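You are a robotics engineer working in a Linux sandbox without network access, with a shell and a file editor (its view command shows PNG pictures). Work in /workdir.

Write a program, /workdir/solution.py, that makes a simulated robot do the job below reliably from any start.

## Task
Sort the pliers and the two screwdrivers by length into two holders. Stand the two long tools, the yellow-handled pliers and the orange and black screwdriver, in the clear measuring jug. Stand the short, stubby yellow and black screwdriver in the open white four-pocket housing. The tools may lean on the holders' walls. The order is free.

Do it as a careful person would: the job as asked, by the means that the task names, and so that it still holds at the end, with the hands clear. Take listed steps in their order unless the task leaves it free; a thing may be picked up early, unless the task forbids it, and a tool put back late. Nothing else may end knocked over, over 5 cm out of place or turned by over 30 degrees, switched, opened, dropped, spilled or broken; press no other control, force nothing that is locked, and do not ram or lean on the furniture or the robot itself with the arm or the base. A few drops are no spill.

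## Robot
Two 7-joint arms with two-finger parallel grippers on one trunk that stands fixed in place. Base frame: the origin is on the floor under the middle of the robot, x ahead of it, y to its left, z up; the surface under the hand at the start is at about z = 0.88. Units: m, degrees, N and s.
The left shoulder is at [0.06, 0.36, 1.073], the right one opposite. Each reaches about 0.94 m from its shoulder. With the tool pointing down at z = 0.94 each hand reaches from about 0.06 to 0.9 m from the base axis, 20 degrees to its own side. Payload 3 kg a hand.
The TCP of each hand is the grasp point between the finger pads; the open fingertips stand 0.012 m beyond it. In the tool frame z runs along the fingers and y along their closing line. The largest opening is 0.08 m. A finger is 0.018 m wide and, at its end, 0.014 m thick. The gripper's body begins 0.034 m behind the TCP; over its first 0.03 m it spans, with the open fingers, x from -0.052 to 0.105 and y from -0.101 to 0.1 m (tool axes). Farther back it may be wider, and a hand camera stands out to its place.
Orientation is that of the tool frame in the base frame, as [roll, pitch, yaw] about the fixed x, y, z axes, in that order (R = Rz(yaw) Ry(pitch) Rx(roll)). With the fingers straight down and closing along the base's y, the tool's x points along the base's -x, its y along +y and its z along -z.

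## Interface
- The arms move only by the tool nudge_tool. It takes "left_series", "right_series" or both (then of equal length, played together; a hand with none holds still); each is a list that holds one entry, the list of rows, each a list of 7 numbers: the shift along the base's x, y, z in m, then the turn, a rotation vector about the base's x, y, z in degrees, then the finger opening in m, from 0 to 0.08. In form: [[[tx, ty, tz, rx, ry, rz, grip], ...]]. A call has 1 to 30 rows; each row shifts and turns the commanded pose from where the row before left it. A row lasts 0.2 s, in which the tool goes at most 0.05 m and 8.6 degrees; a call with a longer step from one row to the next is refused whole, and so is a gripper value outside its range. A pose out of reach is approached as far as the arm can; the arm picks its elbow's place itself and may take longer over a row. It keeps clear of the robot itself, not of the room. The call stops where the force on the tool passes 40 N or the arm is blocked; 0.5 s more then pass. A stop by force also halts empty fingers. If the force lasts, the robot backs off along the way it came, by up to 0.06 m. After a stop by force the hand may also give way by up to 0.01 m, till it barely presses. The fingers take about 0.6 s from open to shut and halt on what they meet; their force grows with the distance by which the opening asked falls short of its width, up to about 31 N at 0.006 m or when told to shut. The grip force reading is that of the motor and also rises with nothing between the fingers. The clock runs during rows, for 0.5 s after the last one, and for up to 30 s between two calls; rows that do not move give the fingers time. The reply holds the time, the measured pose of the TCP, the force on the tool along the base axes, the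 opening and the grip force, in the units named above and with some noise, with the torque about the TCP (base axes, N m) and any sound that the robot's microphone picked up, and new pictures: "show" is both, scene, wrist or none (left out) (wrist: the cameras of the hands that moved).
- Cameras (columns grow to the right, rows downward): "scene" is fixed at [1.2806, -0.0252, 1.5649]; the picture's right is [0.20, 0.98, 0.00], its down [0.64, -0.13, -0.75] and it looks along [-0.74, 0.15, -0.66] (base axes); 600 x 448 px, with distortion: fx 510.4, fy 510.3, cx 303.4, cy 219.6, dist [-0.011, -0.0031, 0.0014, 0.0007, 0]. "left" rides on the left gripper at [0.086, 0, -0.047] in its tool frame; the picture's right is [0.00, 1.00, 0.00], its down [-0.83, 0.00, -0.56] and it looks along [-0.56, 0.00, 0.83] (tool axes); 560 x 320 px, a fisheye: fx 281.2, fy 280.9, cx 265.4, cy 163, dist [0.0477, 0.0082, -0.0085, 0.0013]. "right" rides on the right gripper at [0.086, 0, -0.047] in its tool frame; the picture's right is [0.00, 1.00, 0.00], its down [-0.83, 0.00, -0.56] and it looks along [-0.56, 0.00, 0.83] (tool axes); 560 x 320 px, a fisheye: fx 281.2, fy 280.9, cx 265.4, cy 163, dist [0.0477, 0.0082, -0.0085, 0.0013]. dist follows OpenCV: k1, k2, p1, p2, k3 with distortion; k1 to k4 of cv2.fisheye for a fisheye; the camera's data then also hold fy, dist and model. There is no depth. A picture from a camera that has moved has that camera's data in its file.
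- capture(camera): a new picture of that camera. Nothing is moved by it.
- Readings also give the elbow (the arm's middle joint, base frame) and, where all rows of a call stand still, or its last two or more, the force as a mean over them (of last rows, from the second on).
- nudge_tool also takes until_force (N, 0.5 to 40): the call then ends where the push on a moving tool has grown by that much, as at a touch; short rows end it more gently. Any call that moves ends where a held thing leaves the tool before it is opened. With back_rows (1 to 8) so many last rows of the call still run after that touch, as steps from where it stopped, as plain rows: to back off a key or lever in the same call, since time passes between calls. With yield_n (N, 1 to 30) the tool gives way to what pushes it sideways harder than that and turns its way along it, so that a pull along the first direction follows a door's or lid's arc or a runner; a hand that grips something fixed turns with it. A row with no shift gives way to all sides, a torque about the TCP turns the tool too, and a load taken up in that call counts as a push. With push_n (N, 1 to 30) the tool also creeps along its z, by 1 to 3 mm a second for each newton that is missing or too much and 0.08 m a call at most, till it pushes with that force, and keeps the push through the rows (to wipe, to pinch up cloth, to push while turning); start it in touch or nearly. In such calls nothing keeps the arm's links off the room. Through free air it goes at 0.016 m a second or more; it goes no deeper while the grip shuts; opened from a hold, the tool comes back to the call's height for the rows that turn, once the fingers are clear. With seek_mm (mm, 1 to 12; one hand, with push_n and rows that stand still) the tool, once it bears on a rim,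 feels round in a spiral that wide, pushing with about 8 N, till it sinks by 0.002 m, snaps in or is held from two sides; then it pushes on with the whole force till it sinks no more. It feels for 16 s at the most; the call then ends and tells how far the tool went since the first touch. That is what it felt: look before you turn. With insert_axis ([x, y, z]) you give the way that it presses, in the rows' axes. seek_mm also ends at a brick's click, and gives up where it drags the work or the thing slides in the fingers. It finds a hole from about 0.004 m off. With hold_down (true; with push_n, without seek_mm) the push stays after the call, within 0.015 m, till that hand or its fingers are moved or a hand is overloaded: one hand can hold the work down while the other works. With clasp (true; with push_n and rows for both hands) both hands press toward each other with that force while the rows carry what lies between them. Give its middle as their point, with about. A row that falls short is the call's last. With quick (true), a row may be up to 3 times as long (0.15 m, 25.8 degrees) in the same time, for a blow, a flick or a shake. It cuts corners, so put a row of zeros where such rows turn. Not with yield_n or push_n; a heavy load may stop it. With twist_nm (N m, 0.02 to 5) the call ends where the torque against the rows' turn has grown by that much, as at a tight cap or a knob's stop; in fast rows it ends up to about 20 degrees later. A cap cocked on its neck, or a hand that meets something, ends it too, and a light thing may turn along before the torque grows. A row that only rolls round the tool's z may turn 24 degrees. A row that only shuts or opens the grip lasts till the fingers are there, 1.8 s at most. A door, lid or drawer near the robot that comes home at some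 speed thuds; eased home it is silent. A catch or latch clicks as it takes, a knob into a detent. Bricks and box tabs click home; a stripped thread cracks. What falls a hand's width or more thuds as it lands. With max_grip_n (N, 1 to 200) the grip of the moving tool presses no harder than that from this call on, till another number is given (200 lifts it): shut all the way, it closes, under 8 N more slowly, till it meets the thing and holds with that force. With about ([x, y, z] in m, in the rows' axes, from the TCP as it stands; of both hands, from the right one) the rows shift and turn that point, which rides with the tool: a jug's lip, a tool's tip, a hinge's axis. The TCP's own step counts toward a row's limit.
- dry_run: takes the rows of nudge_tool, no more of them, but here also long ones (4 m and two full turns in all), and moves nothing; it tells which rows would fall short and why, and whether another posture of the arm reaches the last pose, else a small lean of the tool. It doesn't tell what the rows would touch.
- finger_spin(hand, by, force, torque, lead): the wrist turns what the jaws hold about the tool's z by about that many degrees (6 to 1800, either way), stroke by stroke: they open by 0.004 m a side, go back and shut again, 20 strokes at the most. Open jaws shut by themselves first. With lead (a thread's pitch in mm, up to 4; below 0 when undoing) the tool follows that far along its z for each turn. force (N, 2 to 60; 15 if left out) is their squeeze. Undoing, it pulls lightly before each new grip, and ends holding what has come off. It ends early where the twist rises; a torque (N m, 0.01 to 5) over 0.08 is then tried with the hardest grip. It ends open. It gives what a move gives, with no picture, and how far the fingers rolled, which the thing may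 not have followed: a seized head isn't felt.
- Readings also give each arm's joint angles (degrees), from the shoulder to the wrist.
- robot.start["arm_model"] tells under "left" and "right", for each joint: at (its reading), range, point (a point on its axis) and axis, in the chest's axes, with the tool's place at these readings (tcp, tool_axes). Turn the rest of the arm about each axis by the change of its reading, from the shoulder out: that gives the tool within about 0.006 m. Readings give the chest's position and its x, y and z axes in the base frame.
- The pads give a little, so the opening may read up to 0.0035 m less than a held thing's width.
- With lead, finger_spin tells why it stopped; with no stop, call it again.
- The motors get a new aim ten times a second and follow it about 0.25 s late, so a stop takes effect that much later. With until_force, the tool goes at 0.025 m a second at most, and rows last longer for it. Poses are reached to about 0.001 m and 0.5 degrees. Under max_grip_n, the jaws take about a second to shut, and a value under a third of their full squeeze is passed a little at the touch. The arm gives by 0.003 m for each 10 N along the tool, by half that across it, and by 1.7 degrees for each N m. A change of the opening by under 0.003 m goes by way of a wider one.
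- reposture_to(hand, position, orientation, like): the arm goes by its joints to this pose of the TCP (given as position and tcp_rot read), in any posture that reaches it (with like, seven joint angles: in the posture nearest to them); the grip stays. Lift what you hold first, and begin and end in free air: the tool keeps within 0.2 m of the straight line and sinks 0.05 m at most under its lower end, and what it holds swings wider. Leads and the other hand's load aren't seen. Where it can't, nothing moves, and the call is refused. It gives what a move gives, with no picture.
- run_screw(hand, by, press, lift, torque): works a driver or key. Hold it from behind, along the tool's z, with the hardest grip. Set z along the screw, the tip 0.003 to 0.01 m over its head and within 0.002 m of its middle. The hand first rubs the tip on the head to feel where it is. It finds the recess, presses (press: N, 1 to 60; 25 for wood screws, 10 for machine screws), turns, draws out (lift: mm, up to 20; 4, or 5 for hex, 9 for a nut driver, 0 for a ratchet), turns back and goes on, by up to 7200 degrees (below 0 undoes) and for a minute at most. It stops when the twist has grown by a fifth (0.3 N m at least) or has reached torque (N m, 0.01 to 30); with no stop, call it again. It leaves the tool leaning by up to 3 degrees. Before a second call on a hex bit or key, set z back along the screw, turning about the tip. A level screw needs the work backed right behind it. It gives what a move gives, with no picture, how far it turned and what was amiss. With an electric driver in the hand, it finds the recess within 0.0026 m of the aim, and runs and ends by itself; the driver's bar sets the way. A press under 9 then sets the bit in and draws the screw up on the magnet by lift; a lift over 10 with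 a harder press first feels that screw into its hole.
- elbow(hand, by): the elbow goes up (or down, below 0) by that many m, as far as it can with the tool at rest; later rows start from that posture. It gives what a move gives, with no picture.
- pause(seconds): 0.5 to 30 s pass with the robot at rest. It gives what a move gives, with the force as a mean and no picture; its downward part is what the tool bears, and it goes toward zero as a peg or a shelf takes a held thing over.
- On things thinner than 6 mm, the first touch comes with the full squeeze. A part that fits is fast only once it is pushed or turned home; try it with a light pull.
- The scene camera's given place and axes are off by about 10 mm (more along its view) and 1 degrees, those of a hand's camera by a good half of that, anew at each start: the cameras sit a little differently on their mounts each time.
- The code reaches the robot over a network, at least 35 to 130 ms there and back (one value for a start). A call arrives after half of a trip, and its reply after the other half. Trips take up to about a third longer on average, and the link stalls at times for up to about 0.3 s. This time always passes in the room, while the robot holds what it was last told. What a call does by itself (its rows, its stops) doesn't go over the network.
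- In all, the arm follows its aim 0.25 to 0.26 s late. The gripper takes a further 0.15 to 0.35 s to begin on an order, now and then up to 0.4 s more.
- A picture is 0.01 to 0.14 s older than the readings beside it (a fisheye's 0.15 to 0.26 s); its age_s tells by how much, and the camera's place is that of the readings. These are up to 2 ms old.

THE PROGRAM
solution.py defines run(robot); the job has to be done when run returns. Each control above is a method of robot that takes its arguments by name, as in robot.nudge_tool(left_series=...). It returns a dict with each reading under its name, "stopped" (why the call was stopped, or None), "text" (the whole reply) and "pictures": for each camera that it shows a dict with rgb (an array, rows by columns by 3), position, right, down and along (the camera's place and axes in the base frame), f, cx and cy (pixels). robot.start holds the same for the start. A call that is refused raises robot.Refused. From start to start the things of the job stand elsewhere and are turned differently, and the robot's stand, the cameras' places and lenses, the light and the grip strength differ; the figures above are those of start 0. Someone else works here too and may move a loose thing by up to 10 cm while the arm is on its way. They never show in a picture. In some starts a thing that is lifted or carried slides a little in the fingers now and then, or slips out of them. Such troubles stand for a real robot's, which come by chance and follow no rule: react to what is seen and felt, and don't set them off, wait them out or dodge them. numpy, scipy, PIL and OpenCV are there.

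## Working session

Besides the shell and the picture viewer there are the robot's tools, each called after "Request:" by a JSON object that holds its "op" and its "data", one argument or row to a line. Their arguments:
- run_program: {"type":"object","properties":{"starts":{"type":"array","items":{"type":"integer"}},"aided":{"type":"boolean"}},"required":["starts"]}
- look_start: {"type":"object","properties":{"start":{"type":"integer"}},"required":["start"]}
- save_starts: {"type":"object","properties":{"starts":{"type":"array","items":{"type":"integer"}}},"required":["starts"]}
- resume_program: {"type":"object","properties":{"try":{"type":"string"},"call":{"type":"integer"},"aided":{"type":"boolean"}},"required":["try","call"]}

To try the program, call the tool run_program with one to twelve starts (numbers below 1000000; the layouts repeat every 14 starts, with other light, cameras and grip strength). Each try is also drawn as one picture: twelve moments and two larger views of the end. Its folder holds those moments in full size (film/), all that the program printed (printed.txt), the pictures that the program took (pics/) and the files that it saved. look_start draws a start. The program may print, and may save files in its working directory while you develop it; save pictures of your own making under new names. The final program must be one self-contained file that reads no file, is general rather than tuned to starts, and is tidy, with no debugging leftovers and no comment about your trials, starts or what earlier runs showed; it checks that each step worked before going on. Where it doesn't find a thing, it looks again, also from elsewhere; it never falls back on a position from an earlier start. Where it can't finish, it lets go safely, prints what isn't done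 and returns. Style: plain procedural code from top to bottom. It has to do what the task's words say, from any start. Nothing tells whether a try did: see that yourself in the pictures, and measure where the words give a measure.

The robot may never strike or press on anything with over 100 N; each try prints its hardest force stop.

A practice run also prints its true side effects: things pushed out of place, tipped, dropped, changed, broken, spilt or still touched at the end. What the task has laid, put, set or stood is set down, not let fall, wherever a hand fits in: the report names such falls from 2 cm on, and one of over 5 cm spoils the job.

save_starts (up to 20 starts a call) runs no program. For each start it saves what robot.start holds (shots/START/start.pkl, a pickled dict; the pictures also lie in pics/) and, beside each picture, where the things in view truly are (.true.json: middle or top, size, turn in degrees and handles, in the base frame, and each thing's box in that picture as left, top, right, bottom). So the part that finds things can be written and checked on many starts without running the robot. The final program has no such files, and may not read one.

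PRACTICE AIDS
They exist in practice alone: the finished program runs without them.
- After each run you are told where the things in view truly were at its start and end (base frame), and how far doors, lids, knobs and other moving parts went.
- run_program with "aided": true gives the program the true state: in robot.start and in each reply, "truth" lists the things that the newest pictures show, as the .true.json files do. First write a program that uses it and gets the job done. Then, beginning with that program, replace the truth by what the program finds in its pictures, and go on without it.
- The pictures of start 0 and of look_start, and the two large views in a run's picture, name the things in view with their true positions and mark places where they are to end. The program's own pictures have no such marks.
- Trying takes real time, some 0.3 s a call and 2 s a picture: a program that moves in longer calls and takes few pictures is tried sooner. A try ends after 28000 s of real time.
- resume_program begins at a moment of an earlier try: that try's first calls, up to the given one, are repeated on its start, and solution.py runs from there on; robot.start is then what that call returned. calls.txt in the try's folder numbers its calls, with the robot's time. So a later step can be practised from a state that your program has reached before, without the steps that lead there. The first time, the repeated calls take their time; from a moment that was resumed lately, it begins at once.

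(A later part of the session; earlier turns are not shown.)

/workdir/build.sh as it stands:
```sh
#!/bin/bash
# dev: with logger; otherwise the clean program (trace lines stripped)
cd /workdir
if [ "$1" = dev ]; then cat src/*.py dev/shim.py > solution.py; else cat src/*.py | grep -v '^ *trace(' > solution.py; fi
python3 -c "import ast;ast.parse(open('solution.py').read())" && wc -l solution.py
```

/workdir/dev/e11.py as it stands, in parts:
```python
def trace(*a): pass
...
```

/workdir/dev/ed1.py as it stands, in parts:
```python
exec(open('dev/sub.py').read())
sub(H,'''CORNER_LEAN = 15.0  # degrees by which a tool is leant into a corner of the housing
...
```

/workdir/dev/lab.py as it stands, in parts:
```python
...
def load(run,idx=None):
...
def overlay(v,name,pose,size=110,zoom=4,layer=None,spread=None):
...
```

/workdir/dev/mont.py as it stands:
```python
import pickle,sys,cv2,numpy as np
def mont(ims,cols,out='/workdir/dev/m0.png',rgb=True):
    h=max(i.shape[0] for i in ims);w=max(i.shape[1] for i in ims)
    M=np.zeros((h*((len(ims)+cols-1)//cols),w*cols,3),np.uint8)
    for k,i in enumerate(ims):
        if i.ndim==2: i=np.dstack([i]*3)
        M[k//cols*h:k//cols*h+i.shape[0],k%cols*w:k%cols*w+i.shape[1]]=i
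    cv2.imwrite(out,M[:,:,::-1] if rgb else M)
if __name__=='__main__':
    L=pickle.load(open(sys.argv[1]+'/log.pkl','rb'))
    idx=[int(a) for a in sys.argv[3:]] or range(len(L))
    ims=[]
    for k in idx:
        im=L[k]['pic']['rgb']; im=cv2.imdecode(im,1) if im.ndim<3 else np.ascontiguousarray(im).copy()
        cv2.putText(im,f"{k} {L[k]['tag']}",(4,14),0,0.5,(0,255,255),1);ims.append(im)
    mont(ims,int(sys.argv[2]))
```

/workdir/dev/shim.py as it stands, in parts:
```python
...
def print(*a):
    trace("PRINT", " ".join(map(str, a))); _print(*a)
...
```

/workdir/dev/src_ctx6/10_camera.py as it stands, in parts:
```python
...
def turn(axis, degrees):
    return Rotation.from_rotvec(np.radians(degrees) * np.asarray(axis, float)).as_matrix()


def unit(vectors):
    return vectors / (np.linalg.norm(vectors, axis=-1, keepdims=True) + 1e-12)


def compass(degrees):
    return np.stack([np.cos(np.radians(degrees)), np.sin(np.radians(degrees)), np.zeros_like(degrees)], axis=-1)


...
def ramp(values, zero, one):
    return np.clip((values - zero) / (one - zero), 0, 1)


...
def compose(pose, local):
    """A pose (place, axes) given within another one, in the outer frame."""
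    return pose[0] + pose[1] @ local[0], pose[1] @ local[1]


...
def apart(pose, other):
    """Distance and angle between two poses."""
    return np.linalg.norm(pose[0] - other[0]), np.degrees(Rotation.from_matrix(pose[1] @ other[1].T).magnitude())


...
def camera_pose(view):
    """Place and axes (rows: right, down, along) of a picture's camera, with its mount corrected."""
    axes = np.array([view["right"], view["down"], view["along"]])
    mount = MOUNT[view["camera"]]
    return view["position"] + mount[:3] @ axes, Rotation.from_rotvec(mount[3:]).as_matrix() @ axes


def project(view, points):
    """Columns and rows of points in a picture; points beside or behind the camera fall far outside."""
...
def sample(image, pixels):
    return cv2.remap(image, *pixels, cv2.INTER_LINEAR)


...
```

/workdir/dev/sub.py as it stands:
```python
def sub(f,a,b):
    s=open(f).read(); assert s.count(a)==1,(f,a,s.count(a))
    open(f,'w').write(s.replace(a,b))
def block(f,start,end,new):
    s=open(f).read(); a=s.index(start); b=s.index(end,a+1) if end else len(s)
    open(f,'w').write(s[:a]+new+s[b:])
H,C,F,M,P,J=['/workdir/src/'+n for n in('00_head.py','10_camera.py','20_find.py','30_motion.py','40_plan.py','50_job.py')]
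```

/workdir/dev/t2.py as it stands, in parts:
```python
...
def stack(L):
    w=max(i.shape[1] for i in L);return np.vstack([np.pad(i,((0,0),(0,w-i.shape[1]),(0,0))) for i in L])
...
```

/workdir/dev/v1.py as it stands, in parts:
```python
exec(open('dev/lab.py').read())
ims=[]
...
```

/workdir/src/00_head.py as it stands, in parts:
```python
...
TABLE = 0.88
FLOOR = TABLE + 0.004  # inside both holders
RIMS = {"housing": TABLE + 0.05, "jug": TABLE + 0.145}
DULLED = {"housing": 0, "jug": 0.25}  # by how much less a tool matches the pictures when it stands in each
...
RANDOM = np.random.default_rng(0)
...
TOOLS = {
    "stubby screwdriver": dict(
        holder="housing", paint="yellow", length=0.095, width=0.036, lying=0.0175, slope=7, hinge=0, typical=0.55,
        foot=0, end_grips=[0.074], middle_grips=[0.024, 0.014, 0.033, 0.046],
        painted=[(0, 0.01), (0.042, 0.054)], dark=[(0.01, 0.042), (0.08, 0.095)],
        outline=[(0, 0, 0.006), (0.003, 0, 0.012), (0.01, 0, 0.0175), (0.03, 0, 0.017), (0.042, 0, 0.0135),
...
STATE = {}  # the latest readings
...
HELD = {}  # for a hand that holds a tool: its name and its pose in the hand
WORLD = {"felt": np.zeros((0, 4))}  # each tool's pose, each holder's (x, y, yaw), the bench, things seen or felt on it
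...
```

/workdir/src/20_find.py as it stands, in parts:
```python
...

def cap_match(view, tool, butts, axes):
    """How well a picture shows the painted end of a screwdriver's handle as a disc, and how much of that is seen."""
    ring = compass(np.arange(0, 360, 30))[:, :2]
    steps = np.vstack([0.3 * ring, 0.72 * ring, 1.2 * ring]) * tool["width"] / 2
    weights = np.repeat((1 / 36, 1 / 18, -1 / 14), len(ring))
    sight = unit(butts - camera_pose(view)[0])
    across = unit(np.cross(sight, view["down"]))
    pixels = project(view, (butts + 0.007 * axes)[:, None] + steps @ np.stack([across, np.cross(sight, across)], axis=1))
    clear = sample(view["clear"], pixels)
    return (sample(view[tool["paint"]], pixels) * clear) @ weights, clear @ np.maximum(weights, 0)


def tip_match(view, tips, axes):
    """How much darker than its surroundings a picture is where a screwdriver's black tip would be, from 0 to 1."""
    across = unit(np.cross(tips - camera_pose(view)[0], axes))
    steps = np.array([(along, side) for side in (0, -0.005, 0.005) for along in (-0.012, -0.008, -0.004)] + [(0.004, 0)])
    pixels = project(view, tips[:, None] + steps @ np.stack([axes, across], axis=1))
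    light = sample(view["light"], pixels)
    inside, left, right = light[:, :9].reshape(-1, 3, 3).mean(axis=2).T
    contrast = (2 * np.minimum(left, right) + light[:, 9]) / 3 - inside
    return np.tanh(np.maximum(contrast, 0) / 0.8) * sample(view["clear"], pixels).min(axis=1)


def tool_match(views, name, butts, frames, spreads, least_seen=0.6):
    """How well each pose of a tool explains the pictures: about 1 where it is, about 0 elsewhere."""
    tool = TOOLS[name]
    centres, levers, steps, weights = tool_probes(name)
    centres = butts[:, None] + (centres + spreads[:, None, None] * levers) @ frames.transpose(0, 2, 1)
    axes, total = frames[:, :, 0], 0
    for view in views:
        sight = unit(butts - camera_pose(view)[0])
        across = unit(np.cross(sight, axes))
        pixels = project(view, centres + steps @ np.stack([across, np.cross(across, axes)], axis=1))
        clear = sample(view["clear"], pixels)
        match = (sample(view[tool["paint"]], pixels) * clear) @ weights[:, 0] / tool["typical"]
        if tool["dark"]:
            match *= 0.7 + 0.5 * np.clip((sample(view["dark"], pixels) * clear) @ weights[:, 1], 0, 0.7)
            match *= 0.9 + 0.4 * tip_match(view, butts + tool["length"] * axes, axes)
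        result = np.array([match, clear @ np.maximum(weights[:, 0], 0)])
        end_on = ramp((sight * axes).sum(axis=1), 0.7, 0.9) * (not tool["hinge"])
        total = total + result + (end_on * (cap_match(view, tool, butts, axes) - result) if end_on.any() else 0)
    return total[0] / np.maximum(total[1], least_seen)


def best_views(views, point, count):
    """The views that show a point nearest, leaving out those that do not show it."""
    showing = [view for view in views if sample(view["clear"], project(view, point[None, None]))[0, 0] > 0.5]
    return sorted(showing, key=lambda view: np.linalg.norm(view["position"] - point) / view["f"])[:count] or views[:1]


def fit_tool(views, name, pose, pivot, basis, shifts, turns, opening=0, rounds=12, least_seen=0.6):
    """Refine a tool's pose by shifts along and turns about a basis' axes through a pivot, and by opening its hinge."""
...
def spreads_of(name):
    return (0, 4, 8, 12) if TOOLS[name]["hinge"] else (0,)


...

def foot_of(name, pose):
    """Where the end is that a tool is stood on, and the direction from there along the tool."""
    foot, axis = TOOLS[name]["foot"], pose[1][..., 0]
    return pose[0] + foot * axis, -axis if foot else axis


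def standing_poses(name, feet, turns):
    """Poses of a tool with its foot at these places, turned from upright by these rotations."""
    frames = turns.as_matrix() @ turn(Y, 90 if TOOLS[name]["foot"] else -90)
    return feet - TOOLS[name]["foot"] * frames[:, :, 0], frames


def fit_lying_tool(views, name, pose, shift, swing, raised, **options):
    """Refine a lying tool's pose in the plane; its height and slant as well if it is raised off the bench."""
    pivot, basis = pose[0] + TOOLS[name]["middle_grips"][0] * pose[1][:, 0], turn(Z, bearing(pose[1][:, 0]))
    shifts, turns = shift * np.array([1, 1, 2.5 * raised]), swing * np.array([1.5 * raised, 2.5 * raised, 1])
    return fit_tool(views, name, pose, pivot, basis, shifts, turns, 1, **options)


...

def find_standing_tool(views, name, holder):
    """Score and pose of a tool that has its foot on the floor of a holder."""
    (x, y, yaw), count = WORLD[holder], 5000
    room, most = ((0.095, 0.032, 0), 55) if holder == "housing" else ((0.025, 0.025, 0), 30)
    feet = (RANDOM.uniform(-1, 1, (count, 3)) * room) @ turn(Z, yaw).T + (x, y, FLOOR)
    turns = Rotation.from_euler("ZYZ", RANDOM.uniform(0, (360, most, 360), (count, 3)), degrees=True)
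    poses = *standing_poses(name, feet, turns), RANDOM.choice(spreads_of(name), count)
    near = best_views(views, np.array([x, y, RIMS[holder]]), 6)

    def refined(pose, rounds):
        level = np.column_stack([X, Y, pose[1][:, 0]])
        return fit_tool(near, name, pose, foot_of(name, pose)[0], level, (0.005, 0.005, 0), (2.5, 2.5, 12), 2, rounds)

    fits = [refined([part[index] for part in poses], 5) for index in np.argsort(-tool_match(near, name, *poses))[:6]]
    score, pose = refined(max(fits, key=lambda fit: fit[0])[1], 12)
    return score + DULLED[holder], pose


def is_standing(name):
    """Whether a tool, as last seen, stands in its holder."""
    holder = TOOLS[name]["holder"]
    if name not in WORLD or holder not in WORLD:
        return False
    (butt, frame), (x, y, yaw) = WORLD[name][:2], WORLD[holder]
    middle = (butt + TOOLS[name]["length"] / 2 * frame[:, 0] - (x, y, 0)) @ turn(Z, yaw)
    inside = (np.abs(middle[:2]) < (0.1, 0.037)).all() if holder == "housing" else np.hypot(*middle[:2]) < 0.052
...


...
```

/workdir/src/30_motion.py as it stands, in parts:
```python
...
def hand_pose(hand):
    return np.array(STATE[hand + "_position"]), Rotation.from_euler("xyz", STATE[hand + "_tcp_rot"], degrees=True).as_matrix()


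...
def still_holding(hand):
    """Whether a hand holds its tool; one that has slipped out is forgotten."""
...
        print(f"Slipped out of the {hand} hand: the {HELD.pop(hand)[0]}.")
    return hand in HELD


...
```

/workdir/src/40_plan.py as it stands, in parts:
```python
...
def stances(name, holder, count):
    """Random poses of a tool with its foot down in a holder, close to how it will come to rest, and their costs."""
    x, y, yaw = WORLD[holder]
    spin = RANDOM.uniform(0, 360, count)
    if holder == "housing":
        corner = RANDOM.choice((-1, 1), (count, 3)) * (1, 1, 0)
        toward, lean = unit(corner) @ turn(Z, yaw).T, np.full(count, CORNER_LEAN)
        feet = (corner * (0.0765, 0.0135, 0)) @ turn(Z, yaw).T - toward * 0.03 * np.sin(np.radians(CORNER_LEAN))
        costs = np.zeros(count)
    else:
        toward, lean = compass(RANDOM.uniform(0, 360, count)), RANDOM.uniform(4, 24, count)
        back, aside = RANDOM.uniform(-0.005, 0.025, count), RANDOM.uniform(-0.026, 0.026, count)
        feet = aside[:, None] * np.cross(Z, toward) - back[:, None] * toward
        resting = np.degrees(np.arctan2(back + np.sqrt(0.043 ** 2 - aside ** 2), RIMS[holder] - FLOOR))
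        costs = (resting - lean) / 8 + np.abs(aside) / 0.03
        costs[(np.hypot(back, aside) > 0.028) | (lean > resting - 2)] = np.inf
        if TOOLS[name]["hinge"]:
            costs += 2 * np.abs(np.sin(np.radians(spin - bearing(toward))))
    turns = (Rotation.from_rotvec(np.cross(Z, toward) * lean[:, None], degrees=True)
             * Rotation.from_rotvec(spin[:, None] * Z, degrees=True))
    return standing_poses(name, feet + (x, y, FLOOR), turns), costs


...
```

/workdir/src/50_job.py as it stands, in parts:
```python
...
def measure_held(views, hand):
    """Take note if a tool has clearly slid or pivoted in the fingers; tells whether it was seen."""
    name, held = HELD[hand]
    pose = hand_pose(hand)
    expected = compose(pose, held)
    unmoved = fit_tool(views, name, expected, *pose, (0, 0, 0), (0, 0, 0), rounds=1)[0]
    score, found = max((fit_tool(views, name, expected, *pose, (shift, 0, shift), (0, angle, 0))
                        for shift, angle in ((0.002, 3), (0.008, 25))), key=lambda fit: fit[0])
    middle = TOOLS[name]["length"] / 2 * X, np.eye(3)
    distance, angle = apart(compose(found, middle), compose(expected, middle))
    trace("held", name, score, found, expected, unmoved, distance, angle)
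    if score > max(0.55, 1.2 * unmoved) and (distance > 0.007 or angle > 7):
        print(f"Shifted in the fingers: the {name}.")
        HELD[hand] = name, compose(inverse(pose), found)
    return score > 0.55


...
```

View /workdir/dev/m0.png

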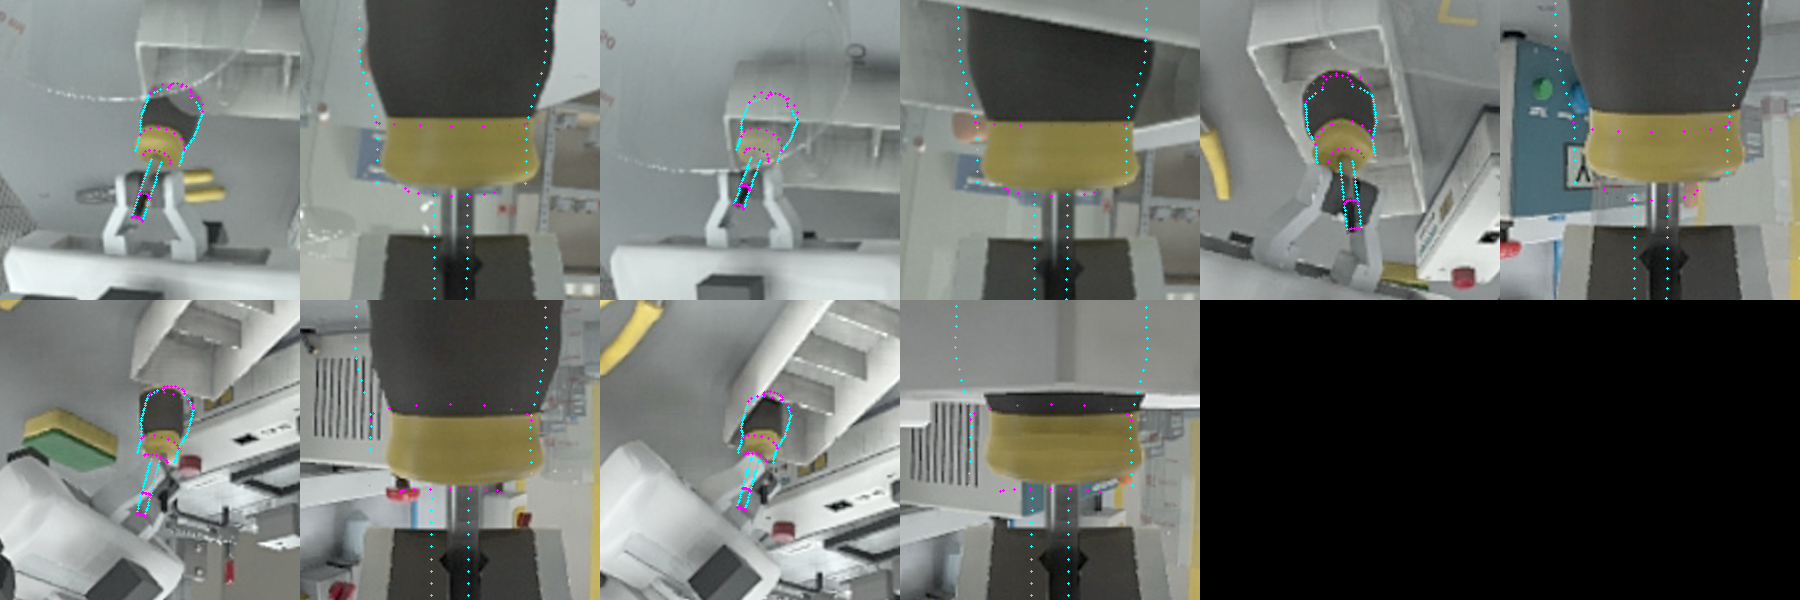

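```bash
cd /workdir; grep -h -B1 "PRINT Shifted" runs/0[12]*/trace.txt runs/03*/trace.txt | grep held | awk '{print}' | sed -e 's/\[[0-9.-]* [0-9.-]* [0-9.-]* yaw/[/g' | cut -c1-200 | tail -30; echo; grep -l "PRINT Shifted" runs/0[23]*/trace.txt | wc -l; cat runs/028*/trace.txt runs/036*/trace.txt | grep -c " held "; grep -c "Slipped" runs/028*/trace.txt runs/036*/trace.txt | grep -v ":0"
```

```text
 355.3 c211 p74 held pliers 0.8613 [ 17.0 inc 81.5] [ 18.4 inc 83.8] 0.5764 0.01215 2.307  dT[ 7 -6  1] dE[-5 -8  2] Tinc 78
 439.1 c268 p88 held long screwdriver 1.138 [ -11.3 inc 75.6] [ 26.2 inc 77.3] 0.6386 0.01071 8.781  dT[ 0 -5  4] dE[-4  5  6] Tinc 77
 192.4 c113 p32 held pliers 0.9696 [ 66.0 inc 86.3] [ 72.9 inc 81.9] 0.7305 0.00702 4.5  dT[-7  0 -1] dE[-6  7  0] Tinc 79
 146.5 c92 p29 held pliers 0.9336 [ 61.6 inc 81.6] [ 63.9 inc 83.6] 0.7393 0.007018 2.057
  90.7 c53 p18 held stubby screwdriver 1.246 [ -98.7 inc 49.3] [ -97.5 inc 75.2] 0.2573 0.003116 25.93
 534.4 c293 p91 held pliers 1.064 [ 95.4 inc 87.6] [ 88.8 inc 82.9] 0.8704 0.01074 4.736
  97.5 c54 p18 held stubby screwdriver 0.8199 [ -116.3 inc -84.2] [ 61.5 inc -79.0] 0.681 0.005029 16.78  dT[0 0 1] dE[2 4 0] Tinc -87

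5
97
runs/028_start105/trace.txt:3
runs/028_start107/trace.txt:1
runs/028_start108/trace.txt:2
runs/036_start112/trace.txt:2
runs/036_start113/trace.txt:1
runs/036_start114/trace.txt:2
runs/036_start117/trace.txt:2
runs/036_start118/trace.txt:2
runs/036_start119/trace.txt:3
runs/036_start121/trace.txt:4
runs/036_start125/trace.txt:1
```

```bash
cd /workdir; cut -c1-200 runs/036_start125/trace.txt | sed -n 18,60p
```

```text
  99.3 c60 p21 touch stubby screwdriver [0.0003 0.     0.0022]
 101.8 c62 p21 reply nudge_tool stopped in row 3 (left hand): the force on the tool changed by as much as was asked; the commanded p
 103.0 c62 p21 leant stubby screwdriver [0.0036 0.004  0.0024] (0.1 0.2 0.5)
 108.7 c68 p24 standing stubby screwdriver 1.043 [0.7900 0.0236 0.9681 yaw -170.3 inc 62.3] True
 117.7 c72 p24 ways pliers ((3.3 l 0.022 45) (3.9 l 0.022 36) (4.3 l 0.017 45) (4.5 l 0.022 26))
 117.7 c76 p24 way pliers (right (0.04 180 0 0) [0.5824 0.0397 0.8880 yaw 90.0 inc -0.0])
 125.7 c79 p25 confirm pliers 1.089 [0.6211 -0.2275 0.8880 yaw 78.5 inc -0.0] 0.002371 0.2103
 130.1 c81 p26 confirm pliers 0.8282 [0.6220 -0.2307 0.8880 yaw 79.4 inc -0.0] 0.003336 0.8463
 132.0 c82 p26 shut pliers 0.0545 32.7
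 136.8 c86 p26 reply nudge_tool stopped in row 4 (right hand): the force on the tool changed by as much as was asked; the commanded 
 138.6 c86 p26 laid pliers [0.0005 0.0002 0.0007]
 142.0 c89 p27 confirm pliers 1.096 [0.5809 0.0406 0.8880 yaw 89.2 inc -0.0] 0.001775 0.8159
 147.9 c92 p27 ways pliers ((4.1 l 0.022 36) (4.1 l 0.017 36) (4.2 l 0.022 45) (4.3 l 0.022 26))
 147.9 c94 p27 way pliers (left (0.022 0 0 36) None)
 156.0 c97 p28 confirm pliers 1.096 [0.5816 0.0419 0.8880 yaw 89.5 inc -0.0] 0.001501 0.3015
 161.4 c100 p29 confirm pliers 1.111 [0.5811 0.0410 0.8880 yaw 89.0 inc -0.0] 0.001037 0.5035
 163.3 c101 p29 shut pliers 0.0541 33.2
 167.2 c103 p29 stance pliers left [0.9000 0.1452 1.0558 yaw 157.3 inc 83.2] (155.7 0.1953 -47.2) 19
 167.2 c104 p29 reply nudge_tool stopped in row 20 (left hand): the held thing left the tool; the commanded pose is now the measured 
 172.7 c104 p29 PRINT Slipped out of the left hand: the pliers.
 224.1 c137 p42 survey housing 0.4734 [ 0.7496 -0.0639 89.8735]
 224.1 c137 p42 survey jug 0.3584 [  0.8879   0.1505 348.962 ]
 224.1 c137 p42 survey stubby screwdriver 1.127 [0.7883 0.0264 0.9691 yaw -150.3 inc 63.7]
 224.1 c137 p42 survey long screwdriver 1.309 [0.6641 0.4598 0.8965 yaw -100.7 inc 3.3]
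 224.1 c137 p42 survey pliers 0.8525 [0.9908 -0.0496 0.8880 yaw -95.3 inc -0.0 sp 5.1]
 224.1 c137 p42 ways pliers ((3.4 l 0.022 36) (3.5 l 0.022 45) (4.1 l 0.022 26) (4.3 l 0.017 45))
 224.1 c137 p42 way pliers None
 224.1 c137 p42 PRINT No hand can take the pliers from there.
 224.1 c137 p42 push pliers None
 224.1 c137 p42 ways long screwdriver ((0.8 l 0.028 45) (1.3 l 0.028 36) (1.8 l 0.028 26) (3.5 r 0.028 45))
 224.1 c141 p42 way long screwdriver (left (0.064 155 0 25) [0.6997 0.2074 0.8965 yaw -118.3 inc 3.3])
 249.5 c145 p43 confirm long screwdriver 1.021 [0.6634 0.4579 0.8965 yaw -101.1 inc 3.3] 0.002042 0.3552
 254.9 c148 p44 confirm long screwdriver 1.015 [0.6632 0.4592 0.8965 yaw -100.6 inc 3.3] 0.00137 0.4445
 257.2 c149 p44 shut long screwdriver 0.0322 31.7
 263.5 c153 p44 laid long screwdriver [ 0.0001 -0.0006  0.0004]
 267.0 c156 p45 confirm long screwdriver 1.027 [0.7163 0.1986 0.8965 yaw -133.8 inc 3.3] 0.01879 15.48
 267.0 c156 p45 PRINT Not seen where expected: the long screwdriver.
 320.2 c190 p58 survey housing 0.4298 [ 0.7499 -0.0641 89.5468]
 320.2 c190 p58 survey jug 0.3593 [  0.8887   0.1503 343.4783]
 320.2 c190 p58 survey stubby screwdriver 1.225 [0.7919 0.0299 0.9628 yaw -146.3 inc 56.0]
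 320.2 c190 p58 survey long screwdriver 1.396 [0.7179 0.1968 0.8965 yaw -135.4 inc 3.3]
 320.2 c190 p58 survey pliers 0.8481 [0.9908 -0.0480 0.8880 yaw -94.5 inc -0.0 sp 5.1]
 320.2 c190 p58 ways pliers ((3.6 l 0.022 36) (4.1 l 0.017 45) (4.2 l 0.022 45) (4.3 l 0.022 26))
```

```bash
cd /workdir; ls runs/036_start125/film | head -20; python3 - <<'EOF'
import pickle,cv2,numpy as np,sys
sys.path.insert(0,'dev')
from mont import mont
L=pickle.load(open('runs/036_start125/log.pkl','rb'))
print([(k,e['cam']) for k,e in enumerate(L) if 28<=k<43])
ims=[cv2.imdecode(L[k]['pic']['rgb'],1) for k in (41,30,36,37)]
mont(ims,2)
EOF
```

```text
00_0s.png
01_24s.png
02_53s.png
03_82s.png
04_109s.png
05_140s.png
06_201s.png
07_243s.png
08_340s.png
09_375s.png
10_489s.png
11_496s.png
[(28, 'left'), (29, 'left'), (30, 'left'), (31, 'left'), (32, 'left'), (33, 'left'), (34, 'left'), (35, 'right'), (36, 'right'), (37, 'right'), (38, 'right'), (39, 'right'), (40, 'right'), (41, 'scene'), (42, 'left')]
```

View /workdir/dev/m0.png

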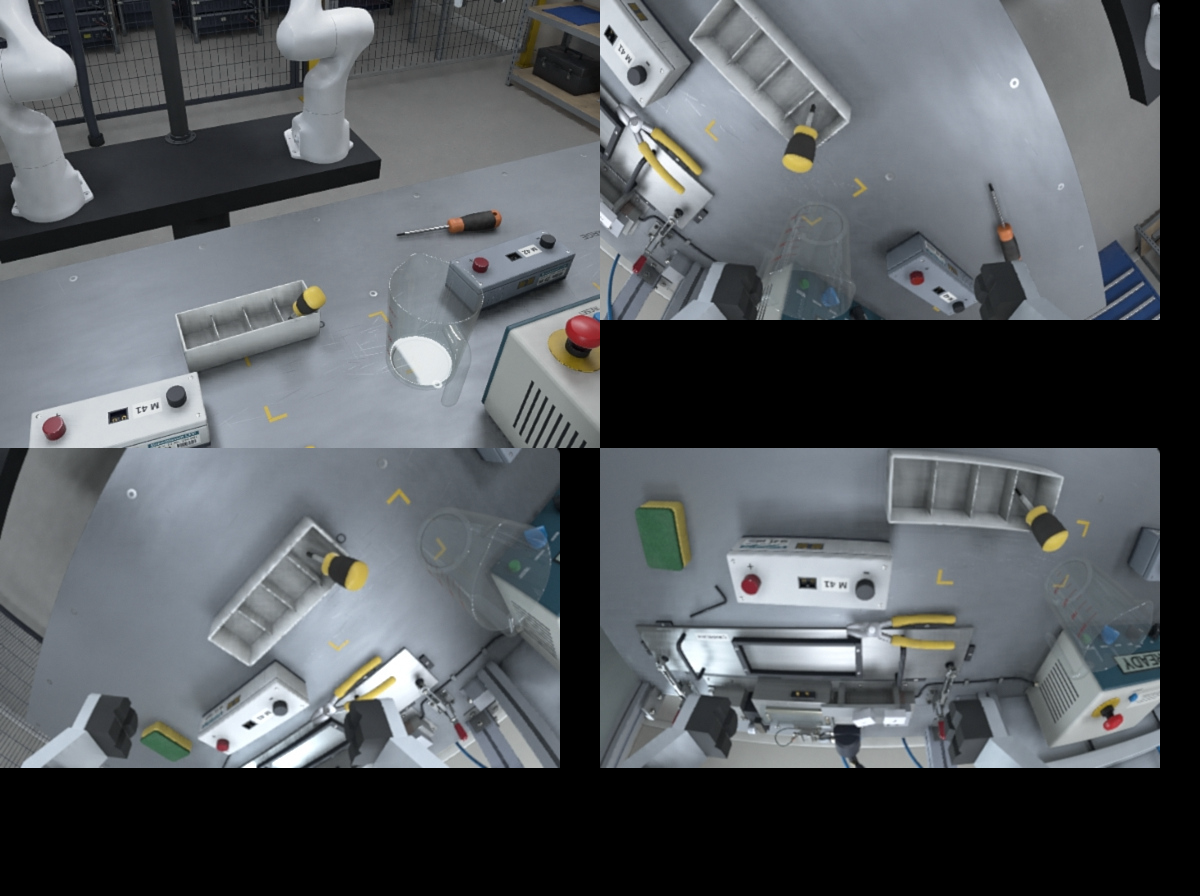

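```bash
cd /workdir; python3 - <<'EOF'
import glob,re
for f in sorted(glob.glob('runs/0[23]*/trace.txt')):
    L=open(f).read().split('\n')
    for i,l in enumerate(L):
        m=re.search(r'Slipped out of the (\w+) hand: the (.*)\.',l)
        if m:
            prev=[x.split()[3] for x in L[max(0,i-4):i] if len(x.split())>3 and x.split()[3] not in('reply','dry')][-1:]
            nxt=next((x for x in L[i:] if ' survey '+m[2] in x),'')
            print(f[5:-10],m[2][:6],prev,nxt.split(m[2])[-1][:62])
EOF
```

```text
022_start49 stubby ['stance']  0.8203 [0.4776 -0.0110 0.8960 yaw 73.9 inc -0.0]  dT[2 3 6]
023_start51 stubby ['shut']  1.441 [0.4833 -0.0880 0.8975 yaw 49.3 inc 7.0]  dT[-1 -1 -4]
023_start51 pliers ['shut']  1.059 [0.5140 -0.2413 0.8880 yaw 9.7 inc -0.0 sp 0.1]  dT[-1 
023_start51 pliers ['shut']  1.055 [0.5216 0.0443 0.8880 yaw 20.9 inc -0.0 sp 0.1]  dT[-2 
023_start51 long s ['shut']  1.19 [0.4143 0.1330 0.8965 yaw 69.7 inc 3.3]  dT[ 3 -3 -2]
027_start55 long s ['shut']  1.424 [0.6891 0.4564 0.8965 yaw -104.6 inc 3.3]  dT[-2  3 -2]
027_start58 stubby ['shut']  1.349 [0.6440 0.1254 0.8975 yaw 3.8 inc 7.0]  dT[-1  6 -2]
027_start58 stubby ['shut']  1.34 [0.5808 0.0428 0.8975 yaw 80.5 inc 7.0]  dT[ 1  0 -4]
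028_start105 stubby ['stance']  1.573 [0.6873 -0.0198 0.8975 yaw 161.4 inc 7.0]
028_start105 stubby ['shut']  1.279 [0.5768 -0.0534 0.8975 yaw 132.9 inc 7.0]
028_start105 long s ['stance']  1.446 [0.4413 0.3882 0.8965 yaw -73.3 inc 3.3]
028_start107 stubby ['shut']  1.115 [0.4638 -0.1104 0.8975 yaw 68.3 inc 7.0]
028_start108 long s ['shut']  1.358 [0.6804 0.2825 0.8965 yaw 149.5 inc 3.3]
028_start108 long s ['shut']  1.484 [0.5784 0.3848 0.8965 yaw -107.2 inc 3.3]
036_start112 long s ['shut']  1.235 [0.6887 0.2670 0.8965 yaw 133.1 inc 3.3]
036_start112 long s ['shut']  1.285 [0.6902 0.4431 0.8965 yaw -133.3 inc 3.3]
036_start113 stubby ['stance']  1.439 [0.6755 -0.2449 0.8975 yaw -175.3 inc 7.0]
036_start114 stubby ['shut']  1.372 [0.6618 0.1973 0.8975 yaw -17.6 inc 7.0]
036_start114 pliers ['shut']  1.044 [0.7471 -0.0745 0.8880 yaw -83.7 inc -0.0 sp 0.1]
036_start117 pliers ['stance']  1.001 [0.6953 0.2446 0.8880 yaw -158.5 inc -0.0 sp 0.1]
036_start117 long s ['shut']  1.417 [0.4576 0.4418 0.8965 yaw -23.8 inc 3.3]
036_start118 long s ['shut']  1.486 [0.5251 0.1373 0.8965 yaw 36.2 inc 3.3]
036_start118 long s ['shut']  0.9834 [0.3989 0.2358 0.8965 yaw 8.0 inc 3.3]
036_start119 stubby ['stance']  1.329 [0.6247 -0.1052 0.8975 yaw 99.2 inc 7.0]
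036_start119 stubby ['stance']  1.27 [0.5924 -0.0753 0.8975 yaw -69.6 inc 7.0]
036_start119 long s ['stance']  1.392 [0.7020 0.3999 0.8965 yaw -122.0 inc 3.3]
036_start121 pliers ['shut']  1.056 [0.5130 -0.2348 0.8880 yaw 5.1 inc -0.0 sp 0.0]
036_start121 pliers ['shut']  1.032 [0.4737 -0.0172 0.8880 yaw 22.4 inc -0.0 sp 1.0]
036_start121 long s ['stance']  1.285 [0.7980 0.2500 0.8965 yaw 174.7 inc 3.3]
036_start121 long s ['shut']  1.37 [0.7905 0.2147 0.8965 yaw -179.9 inc 3.3]
036_start125 pliers ['stance']  0.8525 [0.9908 -0.0496 0.8880 yaw -95.3 inc -0.0 sp 5.1]
```

```bash
cd /workdir; sed -n 71,135p src/10_camera.py; cat > dev/ed2.py <<'EOF'
exec(open('dev/sub.py').read())
block(F,'def cap_match(','def tip_match(','''def cap_match(view, tool, butts, axes):
    """How well a picture shows the nearer painted end of a screwdriver's handle as a disc, and how much of it is seen."""
    sight = unit(butts - camera_pose(view)[0])
    along = np.where((sight * axes).sum(axis=1) > 0, 0.007, tool["painted"][-1][1] - 0.003)[:, None]
    radii = np.interp(along, *np.array(tool["outline"]).T[::2])[:, None]
    ring = compass(np.arange(0, 360, 30))[:, :2]
    steps, weights = np.vstack([0.4 * ring, 0.78 * ring, 1.3 * ring]), np.repeat((1 / 36, 1 / 18, -1 / 14), len(ring))
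    across = unit(np.cross(sight, view["down"]))
    points = (butts + along * axes)[:, None] + radii * steps @ np.stack([across, np.cross(sight, across)], axis=1)
    pixels = project(view, points)
    clear = sample(view["clear"], pixels)
    return (sample(view[tool["paint"]], pixels) * clear) @ weights, clear @ np.maximum(weights, 0)


''')
sub(F,'''def tool_match(''','''def in_housing(points):
    """Whether points lie within the housing's walls, seen from above."""
    x, y, yaw = WORLD["housing"]
    return (np.abs((points[..., :2] - (x, y)) @ turn(Z, yaw)[:2, :2]) < (0.1, 0.037)).all(axis=-1)


def tool_match(''')
sub(F,'''        pixels = project(view, centres + steps @ np.stack([across, np.cross(across, axes)], axis=1))
        clear = sample(view["clear"], pixels)
''','''        pixels = project(view, centres + steps @ np.stack([across, np.cross(across, axes)], axis=1))
        clear = sample(view["clear"], pixels) * ~sunk
''')
sub(F,'''    axes, total = frames[:, :, 0], 0
''','''    axes, total = frames[:, :, 0], 0
    sunk = (centres[..., 2] < RIMS["housing"] - 0.025) & ("housing" in WORLD and in_housing(centres))
''')
sub(F,'''end_on = ramp((sight * axes).sum(axis=1), 0.7, 0.9)''','''end_on = ramp(np.abs((sight * axes).sum(axis=1)), 0.7, 0.9)''')
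sub(F,'''    (butt, frame), (x, y, yaw) = WORLD[name][:2], WORLD[holder]
    middle = (butt + TOOLS[name]["length"] / 2 * frame[:, 0] - (x, y, 0)) @ turn(Z, yaw)
    inside = (np.abs(middle[:2]) < (0.1, 0.037)).all() if holder == "housing" else np.hypot(*middle[:2]) < 0.052
    return bool(inside and abs(frame[2, 0]) > np.cos(np.radians(45)))''','''    butt, axis = WORLD[name][0], WORLD[name][1][:, 0]
    middle = butt + TOOLS[name]["length"] / 2 * axis
    inside = in_housing(middle) if holder == "housing" else np.linalg.norm(middle[:2] - WORLD[holder][:2]) < 0.052
    return bool(inside and abs(axis[2]) > np.cos(np.radians(45)))''')
sub(M,'''    if hand in HELD and STATE[hand + "_grip_width"] < 0.001:
''','''    if hand in HELD and (STATE[hand + "_grip_width"] < 0.001 or "left the tool" in str(STATE["stopped"])):
        trace("slip", STATE[hand + "_grip_width"], STATE["stopped"], hand_pose(hand)[0])
''')
EOF
python3 dev/ed2.py; cat > dev/t40.py <<'EOF'
exec(open('dev/lab.py').read())
name='stubby screwdriver'; ims=[]
for run,idx in (('037_start112',[21,22,23]),('037_start116',[24,25,26])):
    V,T=load(run,idx); WORLD.update(V[0]['world'])
    for k in range(3):
        sc,p=find_standing_tool(V,name,'housing')
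        print(run,round(sc,2),np.round((p[0]+0.0475*p[1][:,0]-T[name]['centre'])*1000),np.round(p[1][:,0],2),np.round(unit(np.subtract(T[name]['centre'],T[name]['handles'][0])),2))
    ims+=[overlay(v,name,p,size=100,zoom=3) for v in V]
mont(ims,6)
EOF
python3 dev/t40.py
```

```text
def camera_pose(view):
    """Place and axes (rows: right, down, along) of a picture's camera, with its mount corrected."""
    axes = np.array([view["right"], view["down"], view["along"]])
    mount = MOUNT[view["camera"]]
    return view["position"] + mount[:3] @ axes, Rotation.from_rotvec(mount[3:]).as_matrix() @ axes


def project(view, points):
    """Columns and rows of points in a picture; points beside or behind the camera fall far outside."""
    place, axes = camera_pose(view)
    x, y, z = np.moveaxis(((points - place) @ axes.T).astype(np.float32), -1, 0)
    k = view["dist"].astype(np.float32)
    if view["model"] == "fisheye":
        radius = np.hypot(x, y) + 1e-9
        angle = np.minimum(np.arctan2(radius, z), 1.4)
        a2 = angle * angle
        scale = angle * (1 + a2 * (k[0] + a2 * (k[1] + a2 * (k[2] + a2 * k[3])))) / radius
        u, v = x * scale, y * scale
    else:
        depth = np.maximum(z, 0.6 * np.hypot(x, y) + 1e-9)
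        x, y = x / depth, y / depth
        r2 = x * x + y * y
        scale = 1 + r2 * (k[0] + r2 * (k[1] + r2 * k[4]))
        u = x * scale + 2 * k[2] * x * y + k[3] * (r2 + 2 * x * x)
        v = y * scale + k[2] * (r2 + 2 * y * y) + 2 * k[3] * x * y
    return u * np.float32(view["f"]) + np.float32(view["cx"]), v * np.float32(view["fy"]) + np.float32(view["cy"])


def sample(image, pixels):
    return cv2.remap(image, *pixels, cv2.INTER_LINEAR)


def level_grid(area, height, step):
    """Points of a level plane; rows run along x and columns along y."""
    x, y = np.meshgrid(np.arange(area[0], area[1], step), np.arange(area[2], area[3], step), indexing="ij")
    return np.dstack([x, y, np.full_like(x, height)])


def hide(view, points):
    """Mask the part of a picture that lies within the outline of some points."""
    if (unit(points - view["position"]) @ view["along"]).min() > 0.3:
        cv2.fillConvexPoly(view["clear"], cv2.convexHull(np.column_stack(project(view, points)).astype(np.int32)), 0)


def make_view(picture, camera, hands):
    """Prepare a picture: take out the colour cast, map its colours and mask the hands, each (pose, opening)."""
    view = dict(picture, camera=camera)
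    view["position"], view["dist"] = np.array(picture["position"]), np.array(picture["dist"])
    rgb = picture["rgb"].astype(np.float32) + 4
    cast = np.median((rgb / rgb.mean(axis=2, keepdims=True)).reshape(-1, 3), axis=0).astype(np.float32)
    rgb /= cast
    view["light"] = np.log(rgb.mean(axis=2))
    red, green, blue = np.moveaxis(rgb, 2, 0)
    view["yellow"] = ramp(1 - blue / green, 0.15, 0.42) * ramp(red / green, 0.9, 1.02) * ramp(red / green, 1.5, 1.35)
    view["orange"] = ramp(1 - green / red, 0.12, 0.33) * ramp(blue / green, 0.98, 0.86)
    view["dark"] = ramp(np.median(view["light"]) - view["light"], 0.05, 0.7) * ramp(blue / red, 0.5, 0.75)
    view["clear"] = np.zeros(rgb.shape[:2], np.float32)
    view["clear"][2:-2, 2:-2] = 1
    signs = np.array(list(product((-1, 1), repeat=3)))
    for (place, axes), opening in hands:
        for part in hand_parts(opening):
            hide(view, place + (part[:3] + signs * (part[3:6] + part[6] + 0.002)) @ axes.T)
    return view


037_start112 0.74 [-3.  0.  0.] [-0.19  0.1   0.98] [-0.19 -0.15  0.97]
037_start112 0.74 [-3.  0.  0.] [-0.19  0.1   0.98] [-0.19 -0.15  0.97]
037_start112 0.72 [ 1. -1. -0.] [ 0.26 -0.12  0.96] [-0.19 -0.15  0.97]
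037_start116 1.54 [3. 0. 0.] [-0.06  0.11  0.99] [-0.08 -0.11  0.99]
037_start116 1.54 [3. 1. 0.] [-0.05  0.1   0.99] [-0.08 -0.11  0.99]
037_start116 1.54 [3. 0. 0.] [-0.06  0.11  0.99] [-0.08 -0.11  0.99]
```

View /workdir/dev/m0.png

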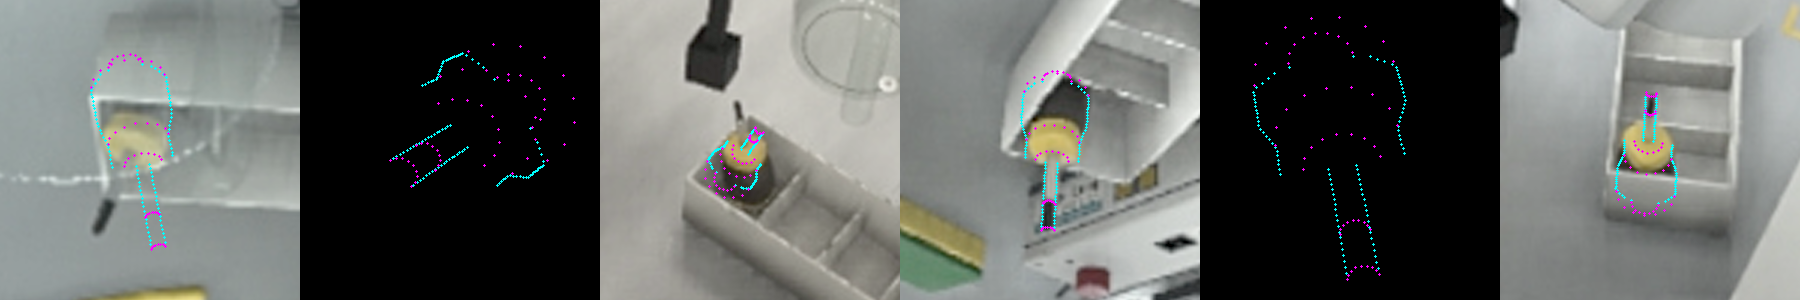

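```bash
cd /workdir; cat > dev/ed3.py <<'EOF'
exec(open('dev/sub.py').read())
sub(F,'''    sunk = (centres[..., 2] < RIMS["housing"] - 0.025) & ("housing" in WORLD and in_housing(centres))
''','''    sunk = (np.abs(axes[:, 2:]) > 0.6) & (centres[..., 2] < TABLE + 0.025) & ("housing" in WORLD and in_housing(centres))
''')
block(F,'def standing_poses(','def fit_lying_tool(','''def standing_poses(foot, places, turns):
    """Poses of a tool that stands on this end at these places, turned from upright by these rotations."""
    frames = turns.as_matrix() @ turn(Y, 90 if foot else -90)
    return places - foot * frames[:, :, 0], frames


''')
block(F,'def find_standing_tool(','def is_standing(','''def find_standing_tool(views, name, holder):
    """Score and pose of a tool that has its foot or its tip on the floor of a holder."""
    (x, y, yaw), count, fits = WORLD[holder], 5000, []
    room, most = ((0.095, 0.032, 0), 55) if holder == "housing" else ((0.025, 0.025, 0), 30)
    places = (RANDOM.uniform(-1, 1, (count, 3)) * room) @ turn(Z, yaw).T + (x, y, FLOOR)
    turns = Rotation.from_euler("ZYZ", RANDOM.uniform(0, (360, most, 360), (count, 3)), degrees=True)
    near = best_views(views, np.array([x, y, RIMS[holder]]), 6)

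    def refined(pose, foot, rounds):
        pivot, level = pose[0] + foot * pose[1][:, 0], np.column_stack([X, Y, pose[1][:, 0]])
        return *fit_tool(near, name, pose, pivot, level, (0.005, 0.005, 0), (2.5, 2.5, 12), 2, rounds), foot

    for foot in {TOOLS[name]["foot"], TOOLS[name]["length"]}:
        poses = *standing_poses(foot, places, turns), RANDOM.choice(spreads_of(name), count)
        fits += [refined([part[index] for part in poses], foot, 5) for index in np.argsort(-tool_match(near, name, *poses))[:6]]
    score, pose, _ = refined(*max(fits, key=lambda fit: fit[0])[1:], 12)
    return score + DULLED[holder], pose


''')
sub(P,'''standing_poses(name, feet + (x, y, FLOOR), turns)''','''standing_poses(TOOLS[name]["foot"], feet + (x, y, FLOOR), turns)''')
sub(J,'''fit_tool(views, name, expected, *pose, (0, 0, 0), (0, 0, 0), rounds=1)[0]''','''fit_tool(views, name, expected, *pose, (0.0007, 0.0007, 0.0007), (0, 1, 0), rounds=1)[0]''')
EOF
python3 dev/ed3.py; python3 dev/t40.py; cat > dev/t41.py <<'EOF'
exec(open('dev/lab.py').read())
import re
def trace(*a):
    if a[0]=='held': print('   ',a[1][:6],'score %.2f unmoved %.2f d %.1f a %.1f'%(a[2],a[5],a[6]*1000,a[7]))
for f in sorted(glob.glob('runs/0[23]*/trace.txt')):
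    L=open(f).read().split('\n')
    for i,l in enumerate(L):
        if 'PRINT Shifted' in l or (' held ' in l and '037' in f):
            p=int(l.split()[2][1:]); run=f.split('/')[1]
            if not os.path.exists(f'runs/{run}/log.pkl'): continue
            V,T=load(run,[p-3,p-2,p-1]); WORLD.update(V[-1]['world']); HELD.clear(); HELD.update(V[-1]['held']); STATE.update(V[-1]['state'])
            print(run,end=''); measure_held(V,list(HELD)[0])
EOF
python3 dev/t41.py
```

```text
037_start112 0.74 [-3.  0.  0.] [-0.19  0.1   0.98] [-0.19 -0.15  0.97]
037_start112 0.74 [-3.  0.  0.] [-0.19  0.1   0.98] [-0.19 -0.15  0.97]
037_start112 0.74 [-3.  0.  0.] [-0.19  0.09  0.98] [-0.19 -0.15  0.97]
037_start116 1.54 [3. 0. 0.] [-0.06  0.11  0.99] [-0.08 -0.11  0.99]
037_start116 1.54 [3. 0. 0.] [-0.06  0.11  0.99] [-0.08 -0.11  0.99]
037_start116 1.53 [3. 1. 0.] [-0.03  0.07  1.  ] [-0.08 -0.11  0.99]
027_start61    pliers score 0.97 unmoved 0.94 d 6.9 a 4.5
028_start102    pliers score 0.93 unmoved 0.86 d 7.0 a 2.1
036_start113    stubby score 1.22 unmoved 0.35 d 5.4 a 24.3
Shifted in the fingers: the stubby screwdriver.
036_start117    pliers score 1.06 unmoved 0.93 d 10.7 a 5.0
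037_start112    stubby score 0.96 unmoved 0.89 d 1.8 a 5.6
037_start116    stubby score 0.81 unmoved 0.78 d 2.0 a 7.5
037_start116    stubby score 0.83 unmoved 0.76 d 5.1 a 16.7
037_start116    stubby score 0.86 unmoved 0.87 d 3.9 a 10.0
```

```bash
cd /workdir; cat > dev/ed4.py <<'EOF'
exec(open('dev/sub.py').read())
block(F,'def in_housing(','def tool_match(','')
sub(F,'''    sunk = (np.abs(axes[:, 2:]) > 0.6) & (centres[..., 2] < TABLE + 0.025) & ("housing" in WORLD and in_housing(centres))
''','')
sub(F,'''    centres = butts[:, None] + (centres + spreads''','''    underneath = (frames[:, 2, :1] > 0.6) & (centres[:, 0] < 0.02)
    centres = butts[:, None] + (centres + spreads''')
sub(F,'* ~sunk','* ~underneath')
sub(F,'''    butt, axis = WORLD[name][0], WORLD[name][1][:, 0]
    middle = butt + TOOLS[name]["length"] / 2 * axis
    inside = in_housing(middle) if holder == "housing" else np.linalg.norm(middle[:2] - WORLD[holder][:2]) < 0.052
    return bool(inside and abs(axis[2]) > np.cos(np.radians(45)))''','''    (butt, frame), (x, y, yaw) = WORLD[name][:2], WORLD[holder]
    middle = (butt + TOOLS[name]["length"] / 2 * frame[:, 0] - (x, y, 0)) @ turn(Z, yaw)
    inside = (np.abs(middle[:2]) < (0.1, 0.037)).all() if holder == "housing" else np.hypot(*middle[:2]) < 0.052
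    return bool(inside and abs(frame[2, 0]) > np.cos(np.radians(45)))''')
sub(J,'''max(0.55, 1.2 * unmoved)''','''max(0.55, 1.1 * unmoved)''')
EOF
python3 dev/ed4.py; python3 dev/t40.py; python3 dev/t41.py; ./build.sh dev
```

```text
037_start112 0.74 [-3.  0.  0.] [-0.19  0.1   0.98] [-0.19 -0.15  0.97]
037_start112 0.74 [-3.  0.  0.] [-0.19  0.1   0.98] [-0.19 -0.15  0.97]
037_start112 0.74 [-3.  0.  0.] [-0.19  0.1   0.98] [-0.19 -0.15  0.97]
037_start116 1.56 [3. 0. 0.] [-0.06  0.11  0.99] [-0.08 -0.11  0.99]
037_start116 1.56 [4. 0. 0.] [-0.06  0.11  0.99] [-0.08 -0.11  0.99]
037_start116 1.56 [3. 2. 0.] [-0.03  0.02  1.  ] [-0.08 -0.11  0.99]
027_start61    pliers score 0.97 unmoved 0.94 d 6.9 a 4.5
028_start102    pliers score 0.93 unmoved 0.86 d 7.0 a 2.1
036_start113    stubby score 1.22 unmoved 0.35 d 5.4 a 24.3
Shifted in the fingers: the stubby screwdriver.
036_start117    pliers score 1.06 unmoved 0.93 d 10.7 a 5.0
Shifted in the fingers: the pliers.
037_start112    stubby score 1.28 unmoved 1.21 d 2.1 a 6.8
037_start116    stubby score 1.05 unmoved 0.91 d 2.1 a 9.0
Shifted in the fingers: the stubby screwdriver.
037_start116    stubby score 1.05 unmoved 0.87 d 2.2 a 9.0
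Shifted in the fingers: the stubby screwdriver.
037_start116    stubby score 1.08 unmoved 1.04 d 4.3 a 11.4
1511 solution.py
```

```bash
cd /workdir; cat > dev/t42.py <<'EOF'
exec(open('dev/lab.py').read())
name='stubby screwdriver'
for run in sys.argv[1:]:
    L=pickle.load(open(f'runs/{run}/log.pkl','rb'))
    for k,e in enumerate(L):
        t={t['name']:t for t in e['truth'] or []}.get(name)
        if not t or k<13: continue
        STATE.update(e['state'])
        if e['held'] and e['cam']=='scene':
            (hand,(n,held)),=e['held'].items()
            if n!=name: continue
            b,f=compose(hand_pose(hand),held)
            print(run,k,'held  handle',np.round((t['handles'][0]-b)@f*1000),'centre',np.round((t['centre']-b)@f*1000))
        elif k==14:
            b,f=e['world'][name][:2]
            print(run,k,'lying handle',np.round((t['handles'][0]-b)@f*1000),'centre',np.round((t['centre']-b)@f*1000))
EOF
python3 dev/t42.py 037_start112 037_start116
```

```text
037_start112 14 lying handle [22.  1.  1.] centre [47.  1.  4.]
037_start112 17 held  handle [22.  0.  1.] centre [47.  0.  4.]
037_start112 20 held  handle [21. -0.  1.] centre [47.  0.  4.]
037_start116 14 lying handle [21. -1.  1.] centre [47. -1.  4.]
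037_start116 17 held  handle [20.  0.  1.] centre [46. -0.  5.]
037_start116 20 held  handle [21. -1.  4.] centre [47.  0. -0.]
037_start116 23 held  handle [22. -1.  4.] centre [47.  0. -0.]
```

```bash
cd /workdir; cat > dev/ed5.py <<'EOF'
exec(open('dev/sub.py').read())
sub(J,'''    middle = TOOLS[name]["length"] / 2 * X, np.eye(3)
    distance, angle = apart(compose(found, middle), compose(expected, middle))
    trace("held", name, score, found, expected, unmoved, distance, angle)
    if score > max(0.55, 1.1 * unmoved) and (distance > 0.007 or angle > 7):''','''    distance = np.linalg.norm(middle_of(name, found) - middle_of(name, expected))
    trace("held", name, score, found, expected, unmoved, distance, apart(found, expected)[1])
    if score > max(0.55, 1.1 * unmoved) and distance > 0.006:''')
sub(F,'''def foot_of(''','''def middle_of(name, pose):
    return pose[0] + TOOLS[name]["length"] / 2 * pose[1][:, 0]


def foot_of(''')
sub(F,'''    (butt, frame), (x, y, yaw) = WORLD[name][:2], WORLD[holder]
    middle = (butt + TOOLS[name]["length"] / 2 * frame[:, 0] - (x, y, 0)) @ turn(Z, yaw)
''','''    x, y, yaw = WORLD[holder]
    middle = (middle_of(name, WORLD[name]) - (x, y, 0)) @ turn(Z, yaw)
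''')
sub(F,'''abs(frame[2, 0]) > np.cos''','''abs(WORLD[name][1][2, 0]) > np.cos''')
EOF
python3 dev/ed5.py; ./build.sh dev
```

```text
1514 solution.py
```

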